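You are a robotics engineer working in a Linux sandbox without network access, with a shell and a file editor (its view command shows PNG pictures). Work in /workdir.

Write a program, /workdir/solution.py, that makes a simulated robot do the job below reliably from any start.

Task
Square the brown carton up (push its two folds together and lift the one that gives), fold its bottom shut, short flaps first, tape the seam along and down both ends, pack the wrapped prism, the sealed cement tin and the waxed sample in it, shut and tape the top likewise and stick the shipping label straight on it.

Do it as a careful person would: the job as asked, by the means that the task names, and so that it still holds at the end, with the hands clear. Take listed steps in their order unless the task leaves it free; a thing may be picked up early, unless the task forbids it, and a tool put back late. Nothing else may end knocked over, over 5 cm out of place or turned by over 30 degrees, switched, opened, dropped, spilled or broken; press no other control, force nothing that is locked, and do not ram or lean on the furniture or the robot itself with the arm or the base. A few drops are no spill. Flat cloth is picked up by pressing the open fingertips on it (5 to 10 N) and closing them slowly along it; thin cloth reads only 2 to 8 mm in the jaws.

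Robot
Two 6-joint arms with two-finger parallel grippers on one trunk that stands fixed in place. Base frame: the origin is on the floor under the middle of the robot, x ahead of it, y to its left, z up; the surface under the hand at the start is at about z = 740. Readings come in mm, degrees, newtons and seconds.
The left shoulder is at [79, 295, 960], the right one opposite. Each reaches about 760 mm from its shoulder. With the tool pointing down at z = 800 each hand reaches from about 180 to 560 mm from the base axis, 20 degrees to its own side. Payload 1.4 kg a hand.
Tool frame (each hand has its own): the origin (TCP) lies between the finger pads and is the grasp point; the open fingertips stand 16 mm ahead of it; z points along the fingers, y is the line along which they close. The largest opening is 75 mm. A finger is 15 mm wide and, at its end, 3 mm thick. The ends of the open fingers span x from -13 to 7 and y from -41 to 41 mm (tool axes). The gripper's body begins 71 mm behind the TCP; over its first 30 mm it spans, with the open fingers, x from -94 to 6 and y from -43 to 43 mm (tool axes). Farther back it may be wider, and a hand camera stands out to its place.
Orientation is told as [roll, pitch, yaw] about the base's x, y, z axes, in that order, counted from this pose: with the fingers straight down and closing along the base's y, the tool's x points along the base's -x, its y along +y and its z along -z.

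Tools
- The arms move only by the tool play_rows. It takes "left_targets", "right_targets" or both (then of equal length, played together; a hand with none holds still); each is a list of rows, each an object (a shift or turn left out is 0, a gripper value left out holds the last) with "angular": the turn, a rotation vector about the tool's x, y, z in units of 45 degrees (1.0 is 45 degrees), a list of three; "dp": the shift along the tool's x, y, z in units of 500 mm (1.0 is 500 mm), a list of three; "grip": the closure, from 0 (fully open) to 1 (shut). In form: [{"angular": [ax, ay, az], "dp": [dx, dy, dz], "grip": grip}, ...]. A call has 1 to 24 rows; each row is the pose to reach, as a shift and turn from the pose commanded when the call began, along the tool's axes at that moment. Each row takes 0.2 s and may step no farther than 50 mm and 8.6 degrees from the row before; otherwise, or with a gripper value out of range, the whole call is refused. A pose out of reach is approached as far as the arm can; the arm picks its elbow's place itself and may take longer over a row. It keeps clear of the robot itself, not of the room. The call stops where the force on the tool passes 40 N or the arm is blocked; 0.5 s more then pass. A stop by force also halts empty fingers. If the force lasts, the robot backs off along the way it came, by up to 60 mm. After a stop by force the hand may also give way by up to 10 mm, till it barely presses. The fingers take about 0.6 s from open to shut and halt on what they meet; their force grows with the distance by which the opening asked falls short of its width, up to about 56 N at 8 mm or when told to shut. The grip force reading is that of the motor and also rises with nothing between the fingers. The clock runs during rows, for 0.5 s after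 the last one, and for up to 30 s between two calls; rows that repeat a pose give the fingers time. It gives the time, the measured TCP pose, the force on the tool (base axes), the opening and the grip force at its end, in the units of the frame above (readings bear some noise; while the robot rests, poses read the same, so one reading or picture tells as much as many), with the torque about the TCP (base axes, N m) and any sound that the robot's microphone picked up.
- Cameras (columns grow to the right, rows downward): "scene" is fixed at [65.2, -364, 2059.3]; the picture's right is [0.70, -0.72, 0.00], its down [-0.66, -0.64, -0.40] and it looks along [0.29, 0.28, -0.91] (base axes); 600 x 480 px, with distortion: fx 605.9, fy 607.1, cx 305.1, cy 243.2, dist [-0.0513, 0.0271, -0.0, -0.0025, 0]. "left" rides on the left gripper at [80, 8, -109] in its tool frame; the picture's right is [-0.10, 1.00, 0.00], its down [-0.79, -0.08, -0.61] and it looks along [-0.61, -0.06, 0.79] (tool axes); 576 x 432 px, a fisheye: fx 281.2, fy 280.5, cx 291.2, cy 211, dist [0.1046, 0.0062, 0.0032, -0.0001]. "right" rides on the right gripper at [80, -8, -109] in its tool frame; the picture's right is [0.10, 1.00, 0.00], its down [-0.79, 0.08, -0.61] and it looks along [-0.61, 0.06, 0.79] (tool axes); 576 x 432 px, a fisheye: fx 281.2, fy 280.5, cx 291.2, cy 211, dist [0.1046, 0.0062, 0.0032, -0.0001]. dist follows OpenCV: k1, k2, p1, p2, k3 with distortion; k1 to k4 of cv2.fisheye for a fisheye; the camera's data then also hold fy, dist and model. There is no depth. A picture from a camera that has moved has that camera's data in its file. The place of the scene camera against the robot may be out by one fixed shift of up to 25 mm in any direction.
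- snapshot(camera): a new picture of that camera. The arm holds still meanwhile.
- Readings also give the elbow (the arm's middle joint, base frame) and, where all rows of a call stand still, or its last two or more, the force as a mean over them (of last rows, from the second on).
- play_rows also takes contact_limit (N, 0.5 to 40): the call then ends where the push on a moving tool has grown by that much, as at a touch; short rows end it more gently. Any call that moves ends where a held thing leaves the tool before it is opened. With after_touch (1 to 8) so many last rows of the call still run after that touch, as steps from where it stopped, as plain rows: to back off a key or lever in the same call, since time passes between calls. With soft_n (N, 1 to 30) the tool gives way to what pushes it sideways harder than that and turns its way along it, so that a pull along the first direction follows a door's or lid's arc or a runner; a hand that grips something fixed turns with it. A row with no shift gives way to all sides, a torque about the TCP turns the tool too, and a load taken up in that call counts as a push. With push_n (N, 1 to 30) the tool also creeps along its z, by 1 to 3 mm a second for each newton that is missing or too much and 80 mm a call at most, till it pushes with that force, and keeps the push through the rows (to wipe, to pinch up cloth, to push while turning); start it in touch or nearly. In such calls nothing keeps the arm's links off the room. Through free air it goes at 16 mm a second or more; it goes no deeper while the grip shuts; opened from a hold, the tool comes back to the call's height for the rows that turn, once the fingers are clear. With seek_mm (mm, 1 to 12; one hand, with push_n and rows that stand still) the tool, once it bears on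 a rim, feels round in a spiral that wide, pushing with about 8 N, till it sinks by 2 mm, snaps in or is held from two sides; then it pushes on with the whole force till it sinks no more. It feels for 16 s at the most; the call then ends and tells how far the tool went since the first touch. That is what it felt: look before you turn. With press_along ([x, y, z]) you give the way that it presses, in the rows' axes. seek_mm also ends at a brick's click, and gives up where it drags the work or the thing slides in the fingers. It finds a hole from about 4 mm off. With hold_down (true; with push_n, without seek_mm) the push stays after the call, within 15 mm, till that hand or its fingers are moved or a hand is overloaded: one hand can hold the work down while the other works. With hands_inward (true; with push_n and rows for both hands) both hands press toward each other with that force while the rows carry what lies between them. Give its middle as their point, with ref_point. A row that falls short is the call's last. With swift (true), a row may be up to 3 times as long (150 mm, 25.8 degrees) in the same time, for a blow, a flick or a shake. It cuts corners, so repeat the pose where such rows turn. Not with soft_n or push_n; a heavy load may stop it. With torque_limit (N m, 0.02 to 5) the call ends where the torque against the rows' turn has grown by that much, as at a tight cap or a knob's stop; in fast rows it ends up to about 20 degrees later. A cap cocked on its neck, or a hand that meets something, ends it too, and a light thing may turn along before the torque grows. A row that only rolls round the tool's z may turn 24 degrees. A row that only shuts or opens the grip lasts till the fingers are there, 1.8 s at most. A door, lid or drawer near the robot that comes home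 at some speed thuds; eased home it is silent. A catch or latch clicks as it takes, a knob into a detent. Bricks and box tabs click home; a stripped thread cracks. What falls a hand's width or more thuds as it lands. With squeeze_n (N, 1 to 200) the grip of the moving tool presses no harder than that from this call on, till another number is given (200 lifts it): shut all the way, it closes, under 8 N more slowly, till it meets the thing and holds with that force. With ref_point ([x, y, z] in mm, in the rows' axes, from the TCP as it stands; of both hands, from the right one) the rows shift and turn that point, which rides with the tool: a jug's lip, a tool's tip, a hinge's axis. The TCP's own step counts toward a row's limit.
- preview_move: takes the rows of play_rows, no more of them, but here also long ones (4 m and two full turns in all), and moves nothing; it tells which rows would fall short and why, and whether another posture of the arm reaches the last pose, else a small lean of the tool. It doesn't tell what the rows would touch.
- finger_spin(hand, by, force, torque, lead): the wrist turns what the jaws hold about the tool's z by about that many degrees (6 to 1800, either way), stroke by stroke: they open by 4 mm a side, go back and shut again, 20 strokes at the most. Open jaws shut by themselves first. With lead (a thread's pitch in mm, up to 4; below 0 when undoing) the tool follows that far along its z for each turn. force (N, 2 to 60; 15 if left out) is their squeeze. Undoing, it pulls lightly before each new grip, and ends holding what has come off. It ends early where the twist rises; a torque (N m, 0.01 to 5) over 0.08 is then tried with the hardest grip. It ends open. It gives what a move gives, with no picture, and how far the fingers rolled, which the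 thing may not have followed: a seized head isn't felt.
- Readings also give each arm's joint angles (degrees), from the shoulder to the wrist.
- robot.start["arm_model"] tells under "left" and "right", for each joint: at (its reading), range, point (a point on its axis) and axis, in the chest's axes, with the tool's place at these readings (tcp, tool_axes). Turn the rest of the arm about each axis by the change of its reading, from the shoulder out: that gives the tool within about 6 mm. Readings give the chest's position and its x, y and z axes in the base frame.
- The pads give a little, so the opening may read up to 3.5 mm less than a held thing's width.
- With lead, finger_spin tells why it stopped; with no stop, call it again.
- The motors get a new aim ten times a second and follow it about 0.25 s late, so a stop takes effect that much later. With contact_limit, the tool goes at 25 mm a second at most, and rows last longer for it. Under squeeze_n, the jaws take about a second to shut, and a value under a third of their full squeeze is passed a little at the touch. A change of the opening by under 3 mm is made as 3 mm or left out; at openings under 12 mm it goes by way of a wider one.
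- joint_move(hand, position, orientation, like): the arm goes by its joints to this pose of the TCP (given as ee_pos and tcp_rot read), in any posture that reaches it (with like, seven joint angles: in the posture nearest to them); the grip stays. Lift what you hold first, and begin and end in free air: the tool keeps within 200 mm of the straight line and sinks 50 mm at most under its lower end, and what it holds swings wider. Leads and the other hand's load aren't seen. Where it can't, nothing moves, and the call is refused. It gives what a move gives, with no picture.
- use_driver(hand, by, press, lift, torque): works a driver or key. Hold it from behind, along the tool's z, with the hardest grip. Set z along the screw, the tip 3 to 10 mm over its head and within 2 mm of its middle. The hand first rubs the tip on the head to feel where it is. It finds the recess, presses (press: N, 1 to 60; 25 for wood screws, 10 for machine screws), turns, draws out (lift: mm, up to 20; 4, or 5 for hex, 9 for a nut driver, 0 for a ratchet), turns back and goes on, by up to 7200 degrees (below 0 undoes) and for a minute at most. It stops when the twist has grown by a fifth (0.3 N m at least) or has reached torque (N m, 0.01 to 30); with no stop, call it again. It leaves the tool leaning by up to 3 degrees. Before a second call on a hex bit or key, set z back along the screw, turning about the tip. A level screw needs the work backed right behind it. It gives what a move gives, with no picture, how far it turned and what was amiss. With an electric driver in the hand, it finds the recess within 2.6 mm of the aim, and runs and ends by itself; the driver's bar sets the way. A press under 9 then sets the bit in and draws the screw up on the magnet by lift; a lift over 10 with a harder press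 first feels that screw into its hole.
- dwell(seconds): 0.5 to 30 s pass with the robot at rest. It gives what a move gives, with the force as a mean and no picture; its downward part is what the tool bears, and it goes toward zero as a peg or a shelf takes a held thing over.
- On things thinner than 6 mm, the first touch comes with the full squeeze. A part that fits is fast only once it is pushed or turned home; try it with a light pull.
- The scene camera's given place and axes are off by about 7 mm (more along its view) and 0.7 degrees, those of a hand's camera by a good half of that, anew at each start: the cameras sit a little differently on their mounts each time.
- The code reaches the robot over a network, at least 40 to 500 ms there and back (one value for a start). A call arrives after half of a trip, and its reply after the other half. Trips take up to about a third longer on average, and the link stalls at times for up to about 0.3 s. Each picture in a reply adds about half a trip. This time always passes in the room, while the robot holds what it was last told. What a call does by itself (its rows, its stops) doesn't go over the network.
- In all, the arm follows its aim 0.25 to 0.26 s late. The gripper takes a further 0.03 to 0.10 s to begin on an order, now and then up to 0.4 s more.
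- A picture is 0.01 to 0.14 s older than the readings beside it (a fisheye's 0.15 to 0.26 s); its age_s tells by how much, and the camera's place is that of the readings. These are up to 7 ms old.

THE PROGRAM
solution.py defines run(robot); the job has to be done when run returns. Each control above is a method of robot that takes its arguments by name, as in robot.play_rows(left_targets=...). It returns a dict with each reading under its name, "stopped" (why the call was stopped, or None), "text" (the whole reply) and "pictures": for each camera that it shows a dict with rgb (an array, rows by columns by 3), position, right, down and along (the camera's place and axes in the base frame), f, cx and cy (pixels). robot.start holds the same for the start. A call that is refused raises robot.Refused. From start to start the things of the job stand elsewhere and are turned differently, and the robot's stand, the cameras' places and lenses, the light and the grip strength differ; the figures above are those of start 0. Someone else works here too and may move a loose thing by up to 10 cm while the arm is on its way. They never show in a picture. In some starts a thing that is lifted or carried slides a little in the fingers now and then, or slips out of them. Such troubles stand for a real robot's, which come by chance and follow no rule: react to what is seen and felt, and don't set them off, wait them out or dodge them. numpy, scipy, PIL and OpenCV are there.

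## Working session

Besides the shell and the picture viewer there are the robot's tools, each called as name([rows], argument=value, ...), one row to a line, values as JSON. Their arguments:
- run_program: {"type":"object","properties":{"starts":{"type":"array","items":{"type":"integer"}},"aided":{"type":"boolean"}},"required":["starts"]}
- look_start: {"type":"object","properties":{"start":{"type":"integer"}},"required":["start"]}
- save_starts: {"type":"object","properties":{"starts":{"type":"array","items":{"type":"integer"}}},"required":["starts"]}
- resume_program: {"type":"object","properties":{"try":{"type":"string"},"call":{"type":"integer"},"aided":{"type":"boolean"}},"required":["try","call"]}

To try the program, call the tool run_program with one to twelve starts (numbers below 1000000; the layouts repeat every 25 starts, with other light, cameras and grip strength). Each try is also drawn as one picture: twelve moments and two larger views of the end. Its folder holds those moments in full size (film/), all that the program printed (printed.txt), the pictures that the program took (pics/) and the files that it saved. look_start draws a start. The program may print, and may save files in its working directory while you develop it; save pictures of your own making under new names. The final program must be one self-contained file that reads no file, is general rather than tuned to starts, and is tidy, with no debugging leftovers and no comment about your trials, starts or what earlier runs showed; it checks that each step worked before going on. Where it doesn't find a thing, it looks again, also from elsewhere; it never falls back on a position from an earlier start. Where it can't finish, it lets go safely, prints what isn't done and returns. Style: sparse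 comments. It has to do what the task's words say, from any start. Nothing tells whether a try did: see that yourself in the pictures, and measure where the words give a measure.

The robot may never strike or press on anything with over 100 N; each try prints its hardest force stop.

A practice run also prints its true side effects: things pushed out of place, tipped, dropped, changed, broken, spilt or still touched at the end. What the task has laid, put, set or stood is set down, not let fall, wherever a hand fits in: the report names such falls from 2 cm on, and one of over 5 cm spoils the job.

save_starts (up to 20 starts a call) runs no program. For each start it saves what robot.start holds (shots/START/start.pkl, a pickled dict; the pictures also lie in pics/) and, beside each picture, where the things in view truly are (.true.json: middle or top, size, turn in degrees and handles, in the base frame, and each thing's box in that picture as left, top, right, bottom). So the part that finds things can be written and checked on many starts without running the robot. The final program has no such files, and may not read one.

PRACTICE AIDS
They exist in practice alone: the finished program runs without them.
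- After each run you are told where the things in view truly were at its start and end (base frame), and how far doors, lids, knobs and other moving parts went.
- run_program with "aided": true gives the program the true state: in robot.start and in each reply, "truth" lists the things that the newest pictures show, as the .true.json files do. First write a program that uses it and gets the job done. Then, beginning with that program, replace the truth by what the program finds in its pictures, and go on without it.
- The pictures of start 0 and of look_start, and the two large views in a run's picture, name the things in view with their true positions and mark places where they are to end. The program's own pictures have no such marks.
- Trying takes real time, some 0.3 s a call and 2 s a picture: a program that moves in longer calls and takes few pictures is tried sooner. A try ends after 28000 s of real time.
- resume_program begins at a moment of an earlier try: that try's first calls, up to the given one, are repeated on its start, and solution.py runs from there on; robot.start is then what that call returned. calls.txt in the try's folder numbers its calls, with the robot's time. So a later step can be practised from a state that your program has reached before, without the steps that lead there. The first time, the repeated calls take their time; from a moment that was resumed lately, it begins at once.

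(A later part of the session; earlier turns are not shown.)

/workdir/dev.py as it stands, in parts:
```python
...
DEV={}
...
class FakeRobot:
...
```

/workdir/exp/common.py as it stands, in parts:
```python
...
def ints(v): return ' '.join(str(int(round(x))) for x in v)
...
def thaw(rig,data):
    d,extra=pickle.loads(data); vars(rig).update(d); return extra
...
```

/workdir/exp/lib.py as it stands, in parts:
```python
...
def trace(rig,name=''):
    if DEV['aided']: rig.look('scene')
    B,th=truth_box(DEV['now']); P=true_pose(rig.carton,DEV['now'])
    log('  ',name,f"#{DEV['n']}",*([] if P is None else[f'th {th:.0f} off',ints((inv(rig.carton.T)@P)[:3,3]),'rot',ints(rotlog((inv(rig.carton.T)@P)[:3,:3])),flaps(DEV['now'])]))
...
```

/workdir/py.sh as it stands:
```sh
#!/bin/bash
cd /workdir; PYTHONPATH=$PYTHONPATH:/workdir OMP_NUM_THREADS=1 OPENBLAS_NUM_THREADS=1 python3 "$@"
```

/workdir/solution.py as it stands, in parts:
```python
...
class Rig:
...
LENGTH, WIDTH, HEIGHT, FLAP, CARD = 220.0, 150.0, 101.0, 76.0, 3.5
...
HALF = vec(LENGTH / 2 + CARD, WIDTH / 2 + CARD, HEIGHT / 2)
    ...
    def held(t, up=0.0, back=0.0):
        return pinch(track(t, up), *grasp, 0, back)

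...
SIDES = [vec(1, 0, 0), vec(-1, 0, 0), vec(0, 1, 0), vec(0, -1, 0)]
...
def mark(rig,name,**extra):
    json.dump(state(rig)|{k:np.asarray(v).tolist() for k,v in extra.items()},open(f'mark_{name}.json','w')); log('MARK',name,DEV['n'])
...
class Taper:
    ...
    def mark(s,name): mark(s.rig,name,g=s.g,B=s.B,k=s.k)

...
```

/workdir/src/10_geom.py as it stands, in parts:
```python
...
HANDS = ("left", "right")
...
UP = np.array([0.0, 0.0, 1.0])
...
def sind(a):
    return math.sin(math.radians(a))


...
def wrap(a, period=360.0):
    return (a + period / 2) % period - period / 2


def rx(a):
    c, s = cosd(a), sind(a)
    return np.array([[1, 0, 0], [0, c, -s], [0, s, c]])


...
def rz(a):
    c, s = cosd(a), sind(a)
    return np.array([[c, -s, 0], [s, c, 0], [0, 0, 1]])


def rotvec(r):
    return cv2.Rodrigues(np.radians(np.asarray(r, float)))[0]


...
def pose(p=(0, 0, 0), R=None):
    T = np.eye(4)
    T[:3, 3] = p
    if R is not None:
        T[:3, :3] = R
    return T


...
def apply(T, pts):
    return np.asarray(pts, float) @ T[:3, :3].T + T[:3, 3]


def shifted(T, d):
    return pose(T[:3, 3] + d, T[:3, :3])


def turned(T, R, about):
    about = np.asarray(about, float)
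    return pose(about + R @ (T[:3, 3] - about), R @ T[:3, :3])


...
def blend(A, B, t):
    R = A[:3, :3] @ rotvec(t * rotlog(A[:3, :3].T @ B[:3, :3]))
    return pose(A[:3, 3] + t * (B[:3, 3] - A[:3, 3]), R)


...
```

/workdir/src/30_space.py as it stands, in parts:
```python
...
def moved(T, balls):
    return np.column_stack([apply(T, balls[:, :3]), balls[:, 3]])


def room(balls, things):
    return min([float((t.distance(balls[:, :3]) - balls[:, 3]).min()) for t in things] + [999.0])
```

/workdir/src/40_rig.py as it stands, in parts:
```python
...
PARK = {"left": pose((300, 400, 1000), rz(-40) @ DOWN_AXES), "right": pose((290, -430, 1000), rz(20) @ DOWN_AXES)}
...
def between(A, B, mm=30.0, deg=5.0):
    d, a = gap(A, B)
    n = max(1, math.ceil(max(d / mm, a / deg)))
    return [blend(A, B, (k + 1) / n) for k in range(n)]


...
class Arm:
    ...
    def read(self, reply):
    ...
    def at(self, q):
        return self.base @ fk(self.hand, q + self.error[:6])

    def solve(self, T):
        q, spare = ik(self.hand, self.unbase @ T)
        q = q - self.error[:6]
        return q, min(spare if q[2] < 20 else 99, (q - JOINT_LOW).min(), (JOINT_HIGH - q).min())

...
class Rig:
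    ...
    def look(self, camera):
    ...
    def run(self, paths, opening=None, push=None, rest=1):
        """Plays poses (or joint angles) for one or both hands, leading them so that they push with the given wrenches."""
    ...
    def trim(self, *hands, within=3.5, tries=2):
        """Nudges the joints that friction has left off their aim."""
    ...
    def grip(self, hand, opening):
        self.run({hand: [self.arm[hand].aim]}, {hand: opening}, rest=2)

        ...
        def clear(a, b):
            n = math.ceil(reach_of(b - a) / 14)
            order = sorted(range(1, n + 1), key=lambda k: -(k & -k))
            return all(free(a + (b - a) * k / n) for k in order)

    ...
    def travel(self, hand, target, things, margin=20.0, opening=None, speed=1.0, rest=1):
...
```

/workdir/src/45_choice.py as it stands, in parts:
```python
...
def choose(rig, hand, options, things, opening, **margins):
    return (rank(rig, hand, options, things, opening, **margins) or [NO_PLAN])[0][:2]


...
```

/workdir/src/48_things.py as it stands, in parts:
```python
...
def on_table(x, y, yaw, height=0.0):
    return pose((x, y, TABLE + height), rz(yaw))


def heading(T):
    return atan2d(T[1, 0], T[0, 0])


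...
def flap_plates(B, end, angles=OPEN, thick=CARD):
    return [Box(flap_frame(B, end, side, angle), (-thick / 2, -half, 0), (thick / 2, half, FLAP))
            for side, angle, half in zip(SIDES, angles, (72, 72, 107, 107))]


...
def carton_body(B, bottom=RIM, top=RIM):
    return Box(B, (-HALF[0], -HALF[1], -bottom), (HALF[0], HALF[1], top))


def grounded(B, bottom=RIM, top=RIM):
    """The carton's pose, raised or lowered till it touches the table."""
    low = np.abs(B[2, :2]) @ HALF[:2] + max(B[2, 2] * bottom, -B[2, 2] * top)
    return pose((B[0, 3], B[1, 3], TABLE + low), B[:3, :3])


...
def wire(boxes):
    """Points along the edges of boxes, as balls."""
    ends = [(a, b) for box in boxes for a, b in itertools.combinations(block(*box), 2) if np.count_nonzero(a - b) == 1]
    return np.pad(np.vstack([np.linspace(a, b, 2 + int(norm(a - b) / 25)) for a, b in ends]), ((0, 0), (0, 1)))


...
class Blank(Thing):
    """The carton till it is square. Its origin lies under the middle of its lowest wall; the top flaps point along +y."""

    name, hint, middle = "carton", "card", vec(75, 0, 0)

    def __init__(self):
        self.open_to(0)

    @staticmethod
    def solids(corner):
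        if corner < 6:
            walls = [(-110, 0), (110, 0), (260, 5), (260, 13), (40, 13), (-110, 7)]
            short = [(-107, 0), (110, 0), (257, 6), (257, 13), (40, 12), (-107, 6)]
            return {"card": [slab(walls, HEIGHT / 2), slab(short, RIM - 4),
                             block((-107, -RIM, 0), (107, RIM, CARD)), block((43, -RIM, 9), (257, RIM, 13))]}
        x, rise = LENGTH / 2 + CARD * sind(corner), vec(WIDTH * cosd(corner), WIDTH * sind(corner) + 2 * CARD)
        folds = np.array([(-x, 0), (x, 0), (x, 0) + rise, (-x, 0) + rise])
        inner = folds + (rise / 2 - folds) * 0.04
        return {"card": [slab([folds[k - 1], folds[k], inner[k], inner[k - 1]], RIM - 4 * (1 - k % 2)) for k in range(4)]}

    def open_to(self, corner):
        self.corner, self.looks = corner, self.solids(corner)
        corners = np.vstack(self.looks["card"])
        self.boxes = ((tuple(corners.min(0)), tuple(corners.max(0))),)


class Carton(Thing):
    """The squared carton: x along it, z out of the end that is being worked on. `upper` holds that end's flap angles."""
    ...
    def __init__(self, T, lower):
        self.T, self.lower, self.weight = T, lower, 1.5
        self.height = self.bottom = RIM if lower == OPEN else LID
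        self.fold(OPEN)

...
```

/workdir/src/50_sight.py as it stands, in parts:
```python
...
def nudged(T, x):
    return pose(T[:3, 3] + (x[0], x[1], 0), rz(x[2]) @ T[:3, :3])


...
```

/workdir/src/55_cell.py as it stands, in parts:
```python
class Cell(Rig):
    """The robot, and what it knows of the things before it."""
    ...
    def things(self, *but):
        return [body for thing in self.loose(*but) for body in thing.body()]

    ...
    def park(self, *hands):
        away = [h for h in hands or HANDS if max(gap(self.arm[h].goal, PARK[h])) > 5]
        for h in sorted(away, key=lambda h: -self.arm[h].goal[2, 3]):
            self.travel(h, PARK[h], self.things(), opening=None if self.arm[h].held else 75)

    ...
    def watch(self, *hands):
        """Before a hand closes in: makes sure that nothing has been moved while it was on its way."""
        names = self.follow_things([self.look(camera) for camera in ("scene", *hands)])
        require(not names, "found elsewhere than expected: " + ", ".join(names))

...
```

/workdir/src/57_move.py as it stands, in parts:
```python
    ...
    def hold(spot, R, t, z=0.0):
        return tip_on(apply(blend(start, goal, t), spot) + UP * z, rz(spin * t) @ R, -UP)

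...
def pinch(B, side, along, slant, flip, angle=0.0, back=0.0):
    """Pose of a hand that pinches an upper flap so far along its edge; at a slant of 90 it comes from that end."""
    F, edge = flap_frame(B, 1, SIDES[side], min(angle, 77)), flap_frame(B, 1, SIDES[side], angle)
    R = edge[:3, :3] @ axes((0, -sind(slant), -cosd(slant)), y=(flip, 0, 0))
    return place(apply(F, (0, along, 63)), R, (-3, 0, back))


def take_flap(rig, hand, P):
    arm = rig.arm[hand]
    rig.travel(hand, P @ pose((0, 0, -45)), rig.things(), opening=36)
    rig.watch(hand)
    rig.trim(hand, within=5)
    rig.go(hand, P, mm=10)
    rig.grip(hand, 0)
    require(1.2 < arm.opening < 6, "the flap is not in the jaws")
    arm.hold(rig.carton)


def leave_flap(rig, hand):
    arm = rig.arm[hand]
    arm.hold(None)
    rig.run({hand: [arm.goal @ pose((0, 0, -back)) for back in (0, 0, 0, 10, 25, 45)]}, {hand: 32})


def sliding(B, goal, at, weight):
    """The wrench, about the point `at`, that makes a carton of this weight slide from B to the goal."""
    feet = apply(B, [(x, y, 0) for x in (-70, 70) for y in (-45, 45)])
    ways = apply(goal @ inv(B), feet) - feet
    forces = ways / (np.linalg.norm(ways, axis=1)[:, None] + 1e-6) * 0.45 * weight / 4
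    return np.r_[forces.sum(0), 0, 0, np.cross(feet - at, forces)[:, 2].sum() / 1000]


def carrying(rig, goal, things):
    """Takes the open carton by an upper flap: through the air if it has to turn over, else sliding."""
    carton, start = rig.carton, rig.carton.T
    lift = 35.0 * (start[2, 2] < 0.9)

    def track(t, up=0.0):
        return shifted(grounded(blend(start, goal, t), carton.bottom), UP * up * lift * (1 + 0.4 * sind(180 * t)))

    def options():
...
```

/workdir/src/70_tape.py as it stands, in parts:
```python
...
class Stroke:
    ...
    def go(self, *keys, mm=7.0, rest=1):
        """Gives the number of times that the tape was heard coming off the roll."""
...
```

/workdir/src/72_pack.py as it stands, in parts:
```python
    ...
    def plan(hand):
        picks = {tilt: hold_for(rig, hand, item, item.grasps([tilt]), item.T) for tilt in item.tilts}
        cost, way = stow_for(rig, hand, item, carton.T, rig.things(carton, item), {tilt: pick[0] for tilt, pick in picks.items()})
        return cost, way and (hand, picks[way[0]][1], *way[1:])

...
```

```bash
cd /workdir && cat > dry.py <<'E'
"""dry.py [-v] layout|mark.pkl ... : the whole job on ideal kinematics, no physics"""
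import sys; exec(open('/workdir/dev.py').read())
V='-v' in sys.argv; OUT=[]
def log(*a):
    if V and not str(a[0]).startswith(('   gun','   took','   open')): print(*a)
    if a[0]=='position': DEV['pos']=f'{a[2]}{a[4]}'
    if a[0] in('shift','gun'): OUT.append(a[0][0].upper())
noise=np.random.default_rng(1)
def play(self,steps):
    for h in steps[0]:
        a=self.arm[h]; a.command,a.aim,a.lean=steps[-1][h][:3]; a.q=a.aim.copy()
        if steps[-1][h][3] is not None: a.opening=steps[-1][h][3]
        if a.held and a.grasp is not None: a.opening=a.held.width
    DEV['rows']=DEV.get('rows',0)+len(steps)+3
    return None,len(steps)
def dev_reach(arm,path):
    sp=min([arm.solve(p)[1] for p in path if np.ndim(p)==2]+[0])
    if sp<-1: OUT.append(f'!{sys._getframe(2).f_code.co_name}/{sys._getframe(3).f_code.co_name}{sp:.0f}')
def review(s):
    s.park(); s.carton.T=nudged(s.carton.T,noise.normal(0,(3,3,1))); s.guesses=[]
    if s.carton.T[2,2]>.9 and abs(wrap(heading(s.carton.T)+80))>90: s.carton.T=s.carton.T@pose(R=rz(180))
Rig.play=play; Rig.look=Cell.watch=Cell.find=Rig.call=Rig.resync=lambda *a,**k:None; Cell.review=review; Cell.sight=lambda s,h,t:t.T
upstanding=lambda *a:[]; taped=lambda *a:True
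exec(open('/workdir/exp/drypatch.py').read())
_req=require
def require(c,m): _req(c or 'in the jaws' in m or 'not taken' in m,m)
for name in [a for a in sys.argv[1:] if a!='-v']:
    rig=Cell(FakeRobot(20)); k0=thaw(rig,open(name if '.pkl' in name else f'lay/{name}.pkl','rb').read())['k']; OUT.clear(); t0=time.time(); DEV['rows']=0
    for h,a in rig.arm.items(): a.q=a.aim=a.command=a.solve(PARK[h])[0]
    for k,(n,step) in list(enumerate(STEPS))[k0:]:
        t=time.time(); DEV['pos']=''
        try: step(rig)
        except Trouble as e: OUT.append(f'FAIL {k} {e} {[f.name for f in traceback.extract_tb(e.__traceback__)][1:-2]}'); break
        if k in(2,3,4,7,10,11,14): OUT.append(DEV['pos'])
        if V: print('==',k,n,f'{time.time()-t:.0f}s')
    print(name[-20:],*OUT,f'{time.time()-t0:.0f}s',f"{DEV['rows']/5:.0f}s"*V,flush=True)
E
touch exp/drypatch.py; ./py.sh dry.py -v 20 2>&1 | tail -70 | cut -c1-200
```

```text
position squaring_cost (463 -23 -74) here 999
   goal (440 -50 -82) 10
Traceback (most recent call last):
  File "/workdir/dry.py", line 32, in <module>
    try: step(rig)
         ~~~~^^^^^
  File "/workdir/src/60_square.py", line 30, in square
    position(rig, squaring_cost, (440, -70, -90), dragging, 4)
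    ~~~~~~~~^^^^^^^^^^^^^^^^^^^^^^^^^^^^^^^^^^^^^^^^^^^^^^^^^^
  File "/workdir/src/57_move.py", line 81, in position
    move()
    ~~~~^^
  File "/workdir/src/57_move.py", line 201, in move
    push={h: [unit((ways[h](t + 0.01) - ways[h](t))[:3, 3]) * 0.45 * (press + carton.weight / 2) * ahead - UP * press * down
                                                                              ^^^^^^^^^^^^^
AttributeError: 'Blank' object has no attribute 'weight'. Did you mean: 'height'?
```

```bash
cd /workdir && sed -i 's/name, hint, middle = "carton", "card", vec(75, 0, 0)/name, hint, weight, middle = "carton", "card", 1.5, vec(75, 0, 0)/; s/self.weight = T, lower, 1.5/self.weight = T, lower, Blank.weight/' src/48_things.py; ./py.sh dry.py -v 20 2>&1 | tail -70 | cut -c1-200
```

```text
position squaring_cost (463 -23 -74) here 999
   goal (440 -50 -82) 10
position squaring_cost (441 -48 -82) here 8
== 2 squaring the carton 3s
position short_cost (437 -45 818 z->-171) here 999
   goal False 999
20 (441 -48 -82)8 FAIL 3 no place for the carton is in reach ['fold_short', 'position'] 19s 59s
```

```bash
cd /workdir && cat > exp/k9.py <<'E'
from dev import *
rig=Cell(FakeRobot(20))
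for yaw in map(int,sys.argv[1:]):
  for x in(420,500):
    o=f'yaw {yaw} x {x}: '
    for y in(0,-80,-160):
        rig.carton=Carton(on_table(x,y,yaw)@pose((0,0,HALF[1]),rx(90)),OPEN); R=[]
        for dx,dy,g in itertools.product((0,),(0,),(-30,-60,-90,-120,-150)):
            c,m=carrying(rig,rig.carton.at(x+dx,y+dy,g),[])
            if m:
                cl=dict(zip(m.__code__.co_freevars,[z.cell_contents for z in m.__closure__])); R.append(f"{g}:{cl['hand'][0]}{'s' if abs(cl['grasp'][0,3])>90 else 'L'}{c:.0f}")
        o+=f' y{y} '+' '.join(R)+' |'
    print(o,flush=True)
E
(./py.sh exp/k9.py -20 -45 -60 -75 > /tmp/a & ./py.sh exp/k9.py -90 -105 -120 -140 > /tmp/b; wait); cat /tmp/a /tmp/b
```

```text
yaw -20 x 420:  y0 -150:rs25 | y-80 -150:rs32 | y-160  |
yaw -20 x 500:  y0  | y-80  | y-160  |
yaw -45 x 420:  y0 -150:rs25 | y-80 -150:rs32 | y-160  |
yaw -45 x 500:  y0  | y-80  | y-160  |
yaw -60 x 420:  y0  | y-80  | y-160  |
yaw -60 x 500:  y0  | y-80  | y-160  |
yaw -75 x 420:  y0  | y-80  | y-160  |
yaw -75 x 500:  y0  | y-80  | y-160  |
yaw -90 x 420:  y0  | y-80  | y-160 -30:ls49 |
yaw -90 x 500:  y0  | y-80  | y-160  |
yaw -105 x 420:  y0  | y-80  | y-160  |
yaw -105 x 500:  y0  | y-80  | y-160  |
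yaw -120 x 420:  y0  | y-80  | y-160  |
yaw -120 x 500:  y0  | y-80  | y-160  |
yaw -140 x 420:  y0 -30:ls25 | y-80 -30:ls30 | y-160  |
yaw -140 x 500:  y0  | y-80  | y-160 -30:lL23 -60:lL32 -120:rL51 -150:rL51 |
```

```bash
cd /workdir && python3 - <<'E'
f='/workdir/src/57_move.py'
s=open(f).read()
a=s.index('def take_flap'); b=s.index('def leave_flap')
s=s[:a]+'''def take_flap(rig, hand, *poses):
    """Brings the open jaws round a flap at the first pose and shuts them at the last."""
    arm = rig.arm[hand]
    rig.travel(hand, poses[0] @ pose((0, 0, -45)), rig.things(), opening=38 if len(poses) == 1 else 50)
    rig.watch(hand)
    rig.trim(hand, within=5)
    rig.go(hand, *poses, mm=10)
    if len(poses) > 1: trace(rig, "raised"); rig.look(hand)  # dev
    rig.grip(hand, 0)
    require(1.2 < arm.opening < 6, "the flap is not in the jaws")
    arm.hold(rig.carton)


'''+s[b:]
s=s[:s.index('def carrying')]+'''def pinches(carton, side, track):
    """Options for holding a flap along the carton's track."""
    rest = [[carton_body(T, carton.bottom, HEIGHT / 2)] + [p for k, p in enumerate(flap_plates(T, 1, carton.upper, 30)) if k != side] for T in track]
    for along, slant, flip in itertools.product((-50, 0, 50) if side > 1 else (0,), range(-60, 61, 15), (1, -1)):
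        grasp = pinch(pose(), side, along, slant, flip, carton.upper[side])
        poses = [(T @ grasp, near) for T, near in zip(track, rest)]
        yield abs(slant) / 15 + abs(along) / 30 + 6 * (side < 2), poses + [(poses[-1][0] @ pose((0, 0, -45)), rest[-1])], grasp


def carrying(rig, goal, things):
    """Slides the standing carton by an upper flap."""
    carton, start = rig.carton, rig.carton.T
    if start[2, 2] < 0.9:
        return standing_up(rig, goal, things)

    def move():
        take_flap(rig, hand, start @ grasp)
        way = [start] + between(start, goal, 8, 3)
        forces = [sliding(a, b, (a @ grasp)[:3, 3], carton.weight) for a, b in zip(way, way[1:])]
        rig.run({hand: [T @ grasp for T in way + [goal] * 2]}, push={hand: [forces[0] / 2, *forces, forces[-1], np.zeros(6)]}, rest=2)
        leave_flap(rig, hand)

    options = [(cost, [poses[0][0] @ pose((0, 0, -45))] + poses, grasp) for side in range(2 * (carton.upper != OPEN), 4)
               for cost, poses, grasp in pinches(carton, side, [blend(start, goal, t) for t in (0, 0.33, 0.67, 1)])]
    cost, grasp, hand = min((choose(rig, h, options, things, 36) + (h,) for h in HANDS), key=lambda plan: plan[0])
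    return cost, None if grasp is None else move


def standing_up(rig, goal, things):
    """Stands the lying carton up by a flap. Where the wrist cannot lie level, the open jaws first raise the flap."""
    carton, start = rig.carton, rig.carton.T
    highest = max(range(4), key=lambda side: start[2, :3] @ SIDES[side])
    heel, axis = apply(start, -SIDES[highest] * HALF - UP * carton.bottom), np.cross(start[:3, 2], UP)

    def raised(angle):
        return turned(start, rotvec(axis * angle), heel)

    def track(rise, t, up):
        return shifted(grounded(blend(raised(rise), goal, t), carton.bottom), UP * up * (25 + 10 * sind(180 * t)))

    def raising(rise, grasp, count):
        return [pose((raised(a) @ grasp)[:3, 3], (raised(rise) @ grasp)[:3, :3]) for a in np.linspace(0, rise, count if rise else 1)]

    def options():
        for rise, side in [(0, side) for side in range(4)] + [(20, highest), (35, highest)]:
            way = [track(rise, t, 0 < t < 1) for t in (0, 0.25, 0.5, 0.75, 1)]
            if min(room(moved(T, wire(carton.boxes)), things) for T in way) > 8:
                for cost, poses, grasp in pinches(carton, side, way):
                    first = raising(rise, grasp, 1)[0]
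                    yield cost + rise / 8, [first @ pose((0, 0, -45)), first] + poses, (rise, grasp)

    def move():
        rise, grasp = way
        log("   stand", hand, rise, ints(grasp[:3, 3]), grasp[:3, 2], round(cost))  # dev
        take_flap(rig, hand, *raising(rise, grasp, 8))
        steps = ([(0, k / 4) for k in range(1, 5)] + [(t, 1) for t in np.linspace(0, 1, len(between(raised(rise), goal, 12, 4)))]
                 + [(1, k / 6) for k in range(6, -1, -1)])
        poses = [track(rise, *step) for step in steps]
        loads = [min(1, 2 * up) * carton.weight * np.r_[UP, np.cross(UP, T[:3, :3] @ grasp[:3, 3]) / 1000] for T, (_, up) in zip(poses, steps)]
        rig.run({hand: [T @ grasp for T in poses]}, push={hand: loads}, rest=2)
        trace(rig, "stood")  # dev
        leave_flap(rig, hand)

    ways = list(options())
    cost, way, hand = min((choose(rig, h, ways, things, 40) + (h,) for h in HANDS), key=lambda plan: plan[0])
    return cost, way and move
'''
open(f,'w').write(s)
E
sed -i "s/R.append(f\"{g}:.*/R.append(f\"{g}:{cl['hand'][0]}{c:.0f}\")/; s/(-30,-60,-90,-120,-150)/(-60,-90,-120)/" exp/k9.py
(./py.sh exp/k9.py -60 -75 > /tmp/a & ./py.sh exp/k9.py -90 -110 > /tmp/b; wait); cat /tmp/a /tmp/b;  ./py.sh dry.py -v 20 2>&1 | tail -70 | cut -c1-200
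```

```text
yaw -60 x 420:  y0 -60:l7 -90:l11 -120:r8 | y-80 -60:l8 -90:l11 -120:r7 | y-160 -60:l11 -90:l14 -120:r32 |
yaw -60 x 500:  y0 -60:l7 -120:r9 | y-80 -60:l8 -120:r51 | y-160 -60:l9 |
yaw -75 x 420:  y0 -60:l6 -90:r13 -120:r8 | y-80 -60:l6 -90:l11 -120:r12 | y-160 -60:l9 -90:l14 -120:r34 |
yaw -75 x 500:  y0 -60:l7 -120:r7 | y-80 -60:l8 -120:r8 | y-160 -60:l9 -120:r21 |
yaw -90 x 420:  y0 -60:l6 -90:l18 -120:r6 | y-80 -60:l6 -90:l11 -120:r6 | y-160 -60:l7 -90:l13 -120:r13 |
yaw -90 x 500:  y0 -60:l9 -120:r9 | y-80 -60:l8 -120:r8 | y-160 -60:l9 -120:r8 |
yaw -110 x 420:  y0 -60:l8 -90:r13 -120:r6 | y-80 -60:l6 -90:l9 -120:r5 | y-160 -60:l7 -90:l13 -120:r6 |
yaw -110 x 500:  y0 -60:l7 -120:r7 | y-80 -60:l8 -120:r6 | y-160 -60:l9 -120:r8 |
position squaring_cost (463 -23 -74) here 999
   goal (440 -50 -82) 10
position squaring_cost (441 -48 -82) here 8
== 2 squaring the carton 3s
position short_cost (437 -45 818 z->-171) here 999
   goal (435 -30 -82) 6
   stand left 20 -52 77 111 [ 0.7  0.  -0.7] 8
position short_cost (433 -28 -82) here 2
== 3 folding the short bottom flaps 6s
position closing_cost (434 -28 -81) here 999
   goal (468 -100 -24) 28
position closing_cost (466 -100 -25) here 25
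== 4 folding the long bottom flaps 7s
position taping_cost (465 -101 -25) here 21
gun (619 -433 5) 999 to (551 -433 59) 24
== 5 taping the bottom 2s
position tipping_cost (464 -97 -24) here 12
== 6 turning the carton over 1s
position packing_cost (470 -109 854 z->156) here 999
   goal (417 0 -96) 32
   stand right 0 53 -77 112 [-0.5  0.  -0.9] 4
position packing_cost (416 1 -96) here 27
pack wrapped prism left 26 6 48
== 7 packing the prism 3s
position packing_cost (422 -3 -96) here 90
   goal (443 -20 -112) 91
shift sealed cement tin left (476 202 -155) to (365 214 -145) 0
pack sealed cement tin right 24 -61 -14
== 8 packing the tin 2s
position packing_cost (429 -1 -95) here 90
   goal (417 20 -88) 41
position packing_cost (416 15 -88) here 36
pack waxed sample left 18 58 -24
== 9 packing the sample 2s
position short_cost (416 11 -89) here 4
== 10 folding the short top flaps 0s
position closing_cost (416 8 -89) here 999
   goal (477 -142 -57) 37
position closing_cost (477 -142 -58) here 34
== 11 folding the long top flaps 3s
position taping_cost (477 -137 -58) here 8
== 12 taping the top 1s
== 13 putting the tape gun back 0s
position label_cost (479 -140 -57) here 999
   goal (480 -90 -38) 27
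position label_cost (480 -94 -39) here 22
label left [0.8 0.6 0. ] -1.0
20 (441 -48 -82)8 (433 -28 -82)2 (466 -100 -25)25 G (416 1 -96)27 S (416 11 -89)4 (477 -142 -58)34 FAIL 14 the lid is out of reach ['stick_label'] 33s 748s
```

```bash
cd /workdir && wc -l src/* && cat mk.sh py.sh show.sh
```

```text
   195 src/10_geom.py
    68 src/20_cam.py
    77 src/30_space.py
   379 src/40_rig.py
    87 src/45_choice.py
   193 src/48_things.py
   242 src/50_sight.py
    98 src/52_calib.py
   145 src/55_cell.py
   307 src/57_move.py
   141 src/60_square.py
   173 src/65_fold.py
   183 src/70_tape.py
    81 src/72_pack.py
   105 src/74_label.py
    68 src/80_job.py
  2542 total
#!/bin/bash
# mk.sh LAST_STEP [markK.pkl [experiment.py]] -> solution.py (dev build)
cd /workdir
cat src/[1-8]*.py exp/common.py exp/lib.py > solution.py; echo "LAST=${1:-99}" >> solution.py
[ -n "$2" ] && python3 -c "import base64,zlib;print('SAVED='+repr(base64.b64encode(zlib.compress(open('$2','rb').read()))))" >> solution.py
[ -n "$3" ] && cat $3 >> solution.py; python3 -m py_compile solution.py
#!/bin/bash
cd /workdir; PYTHONPATH=$PYTHONPATH:/workdir OMP_NUM_THREADS=1 OPENBLAS_NUM_THREADS=1 python3 "$@"
#!/bin/bash
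# show.sh [cols] [scale] : montage of the latest run's pictures + log
R=$(ls -d /workdir/runs/* | sort -V | tail -1); echo $R
cut -c1-${W:-230} $R/log.txt | tail -${N:-60}
F=$(ls $R/pics/*.png | grep -v /000_ | grep "${G:-png}" | tail -${K:-12})
[ -n "$F" ] && python3 /workdir/mont.py /workdir/v/a.png ${1:-4} ${2:-0.7} $F
true
```

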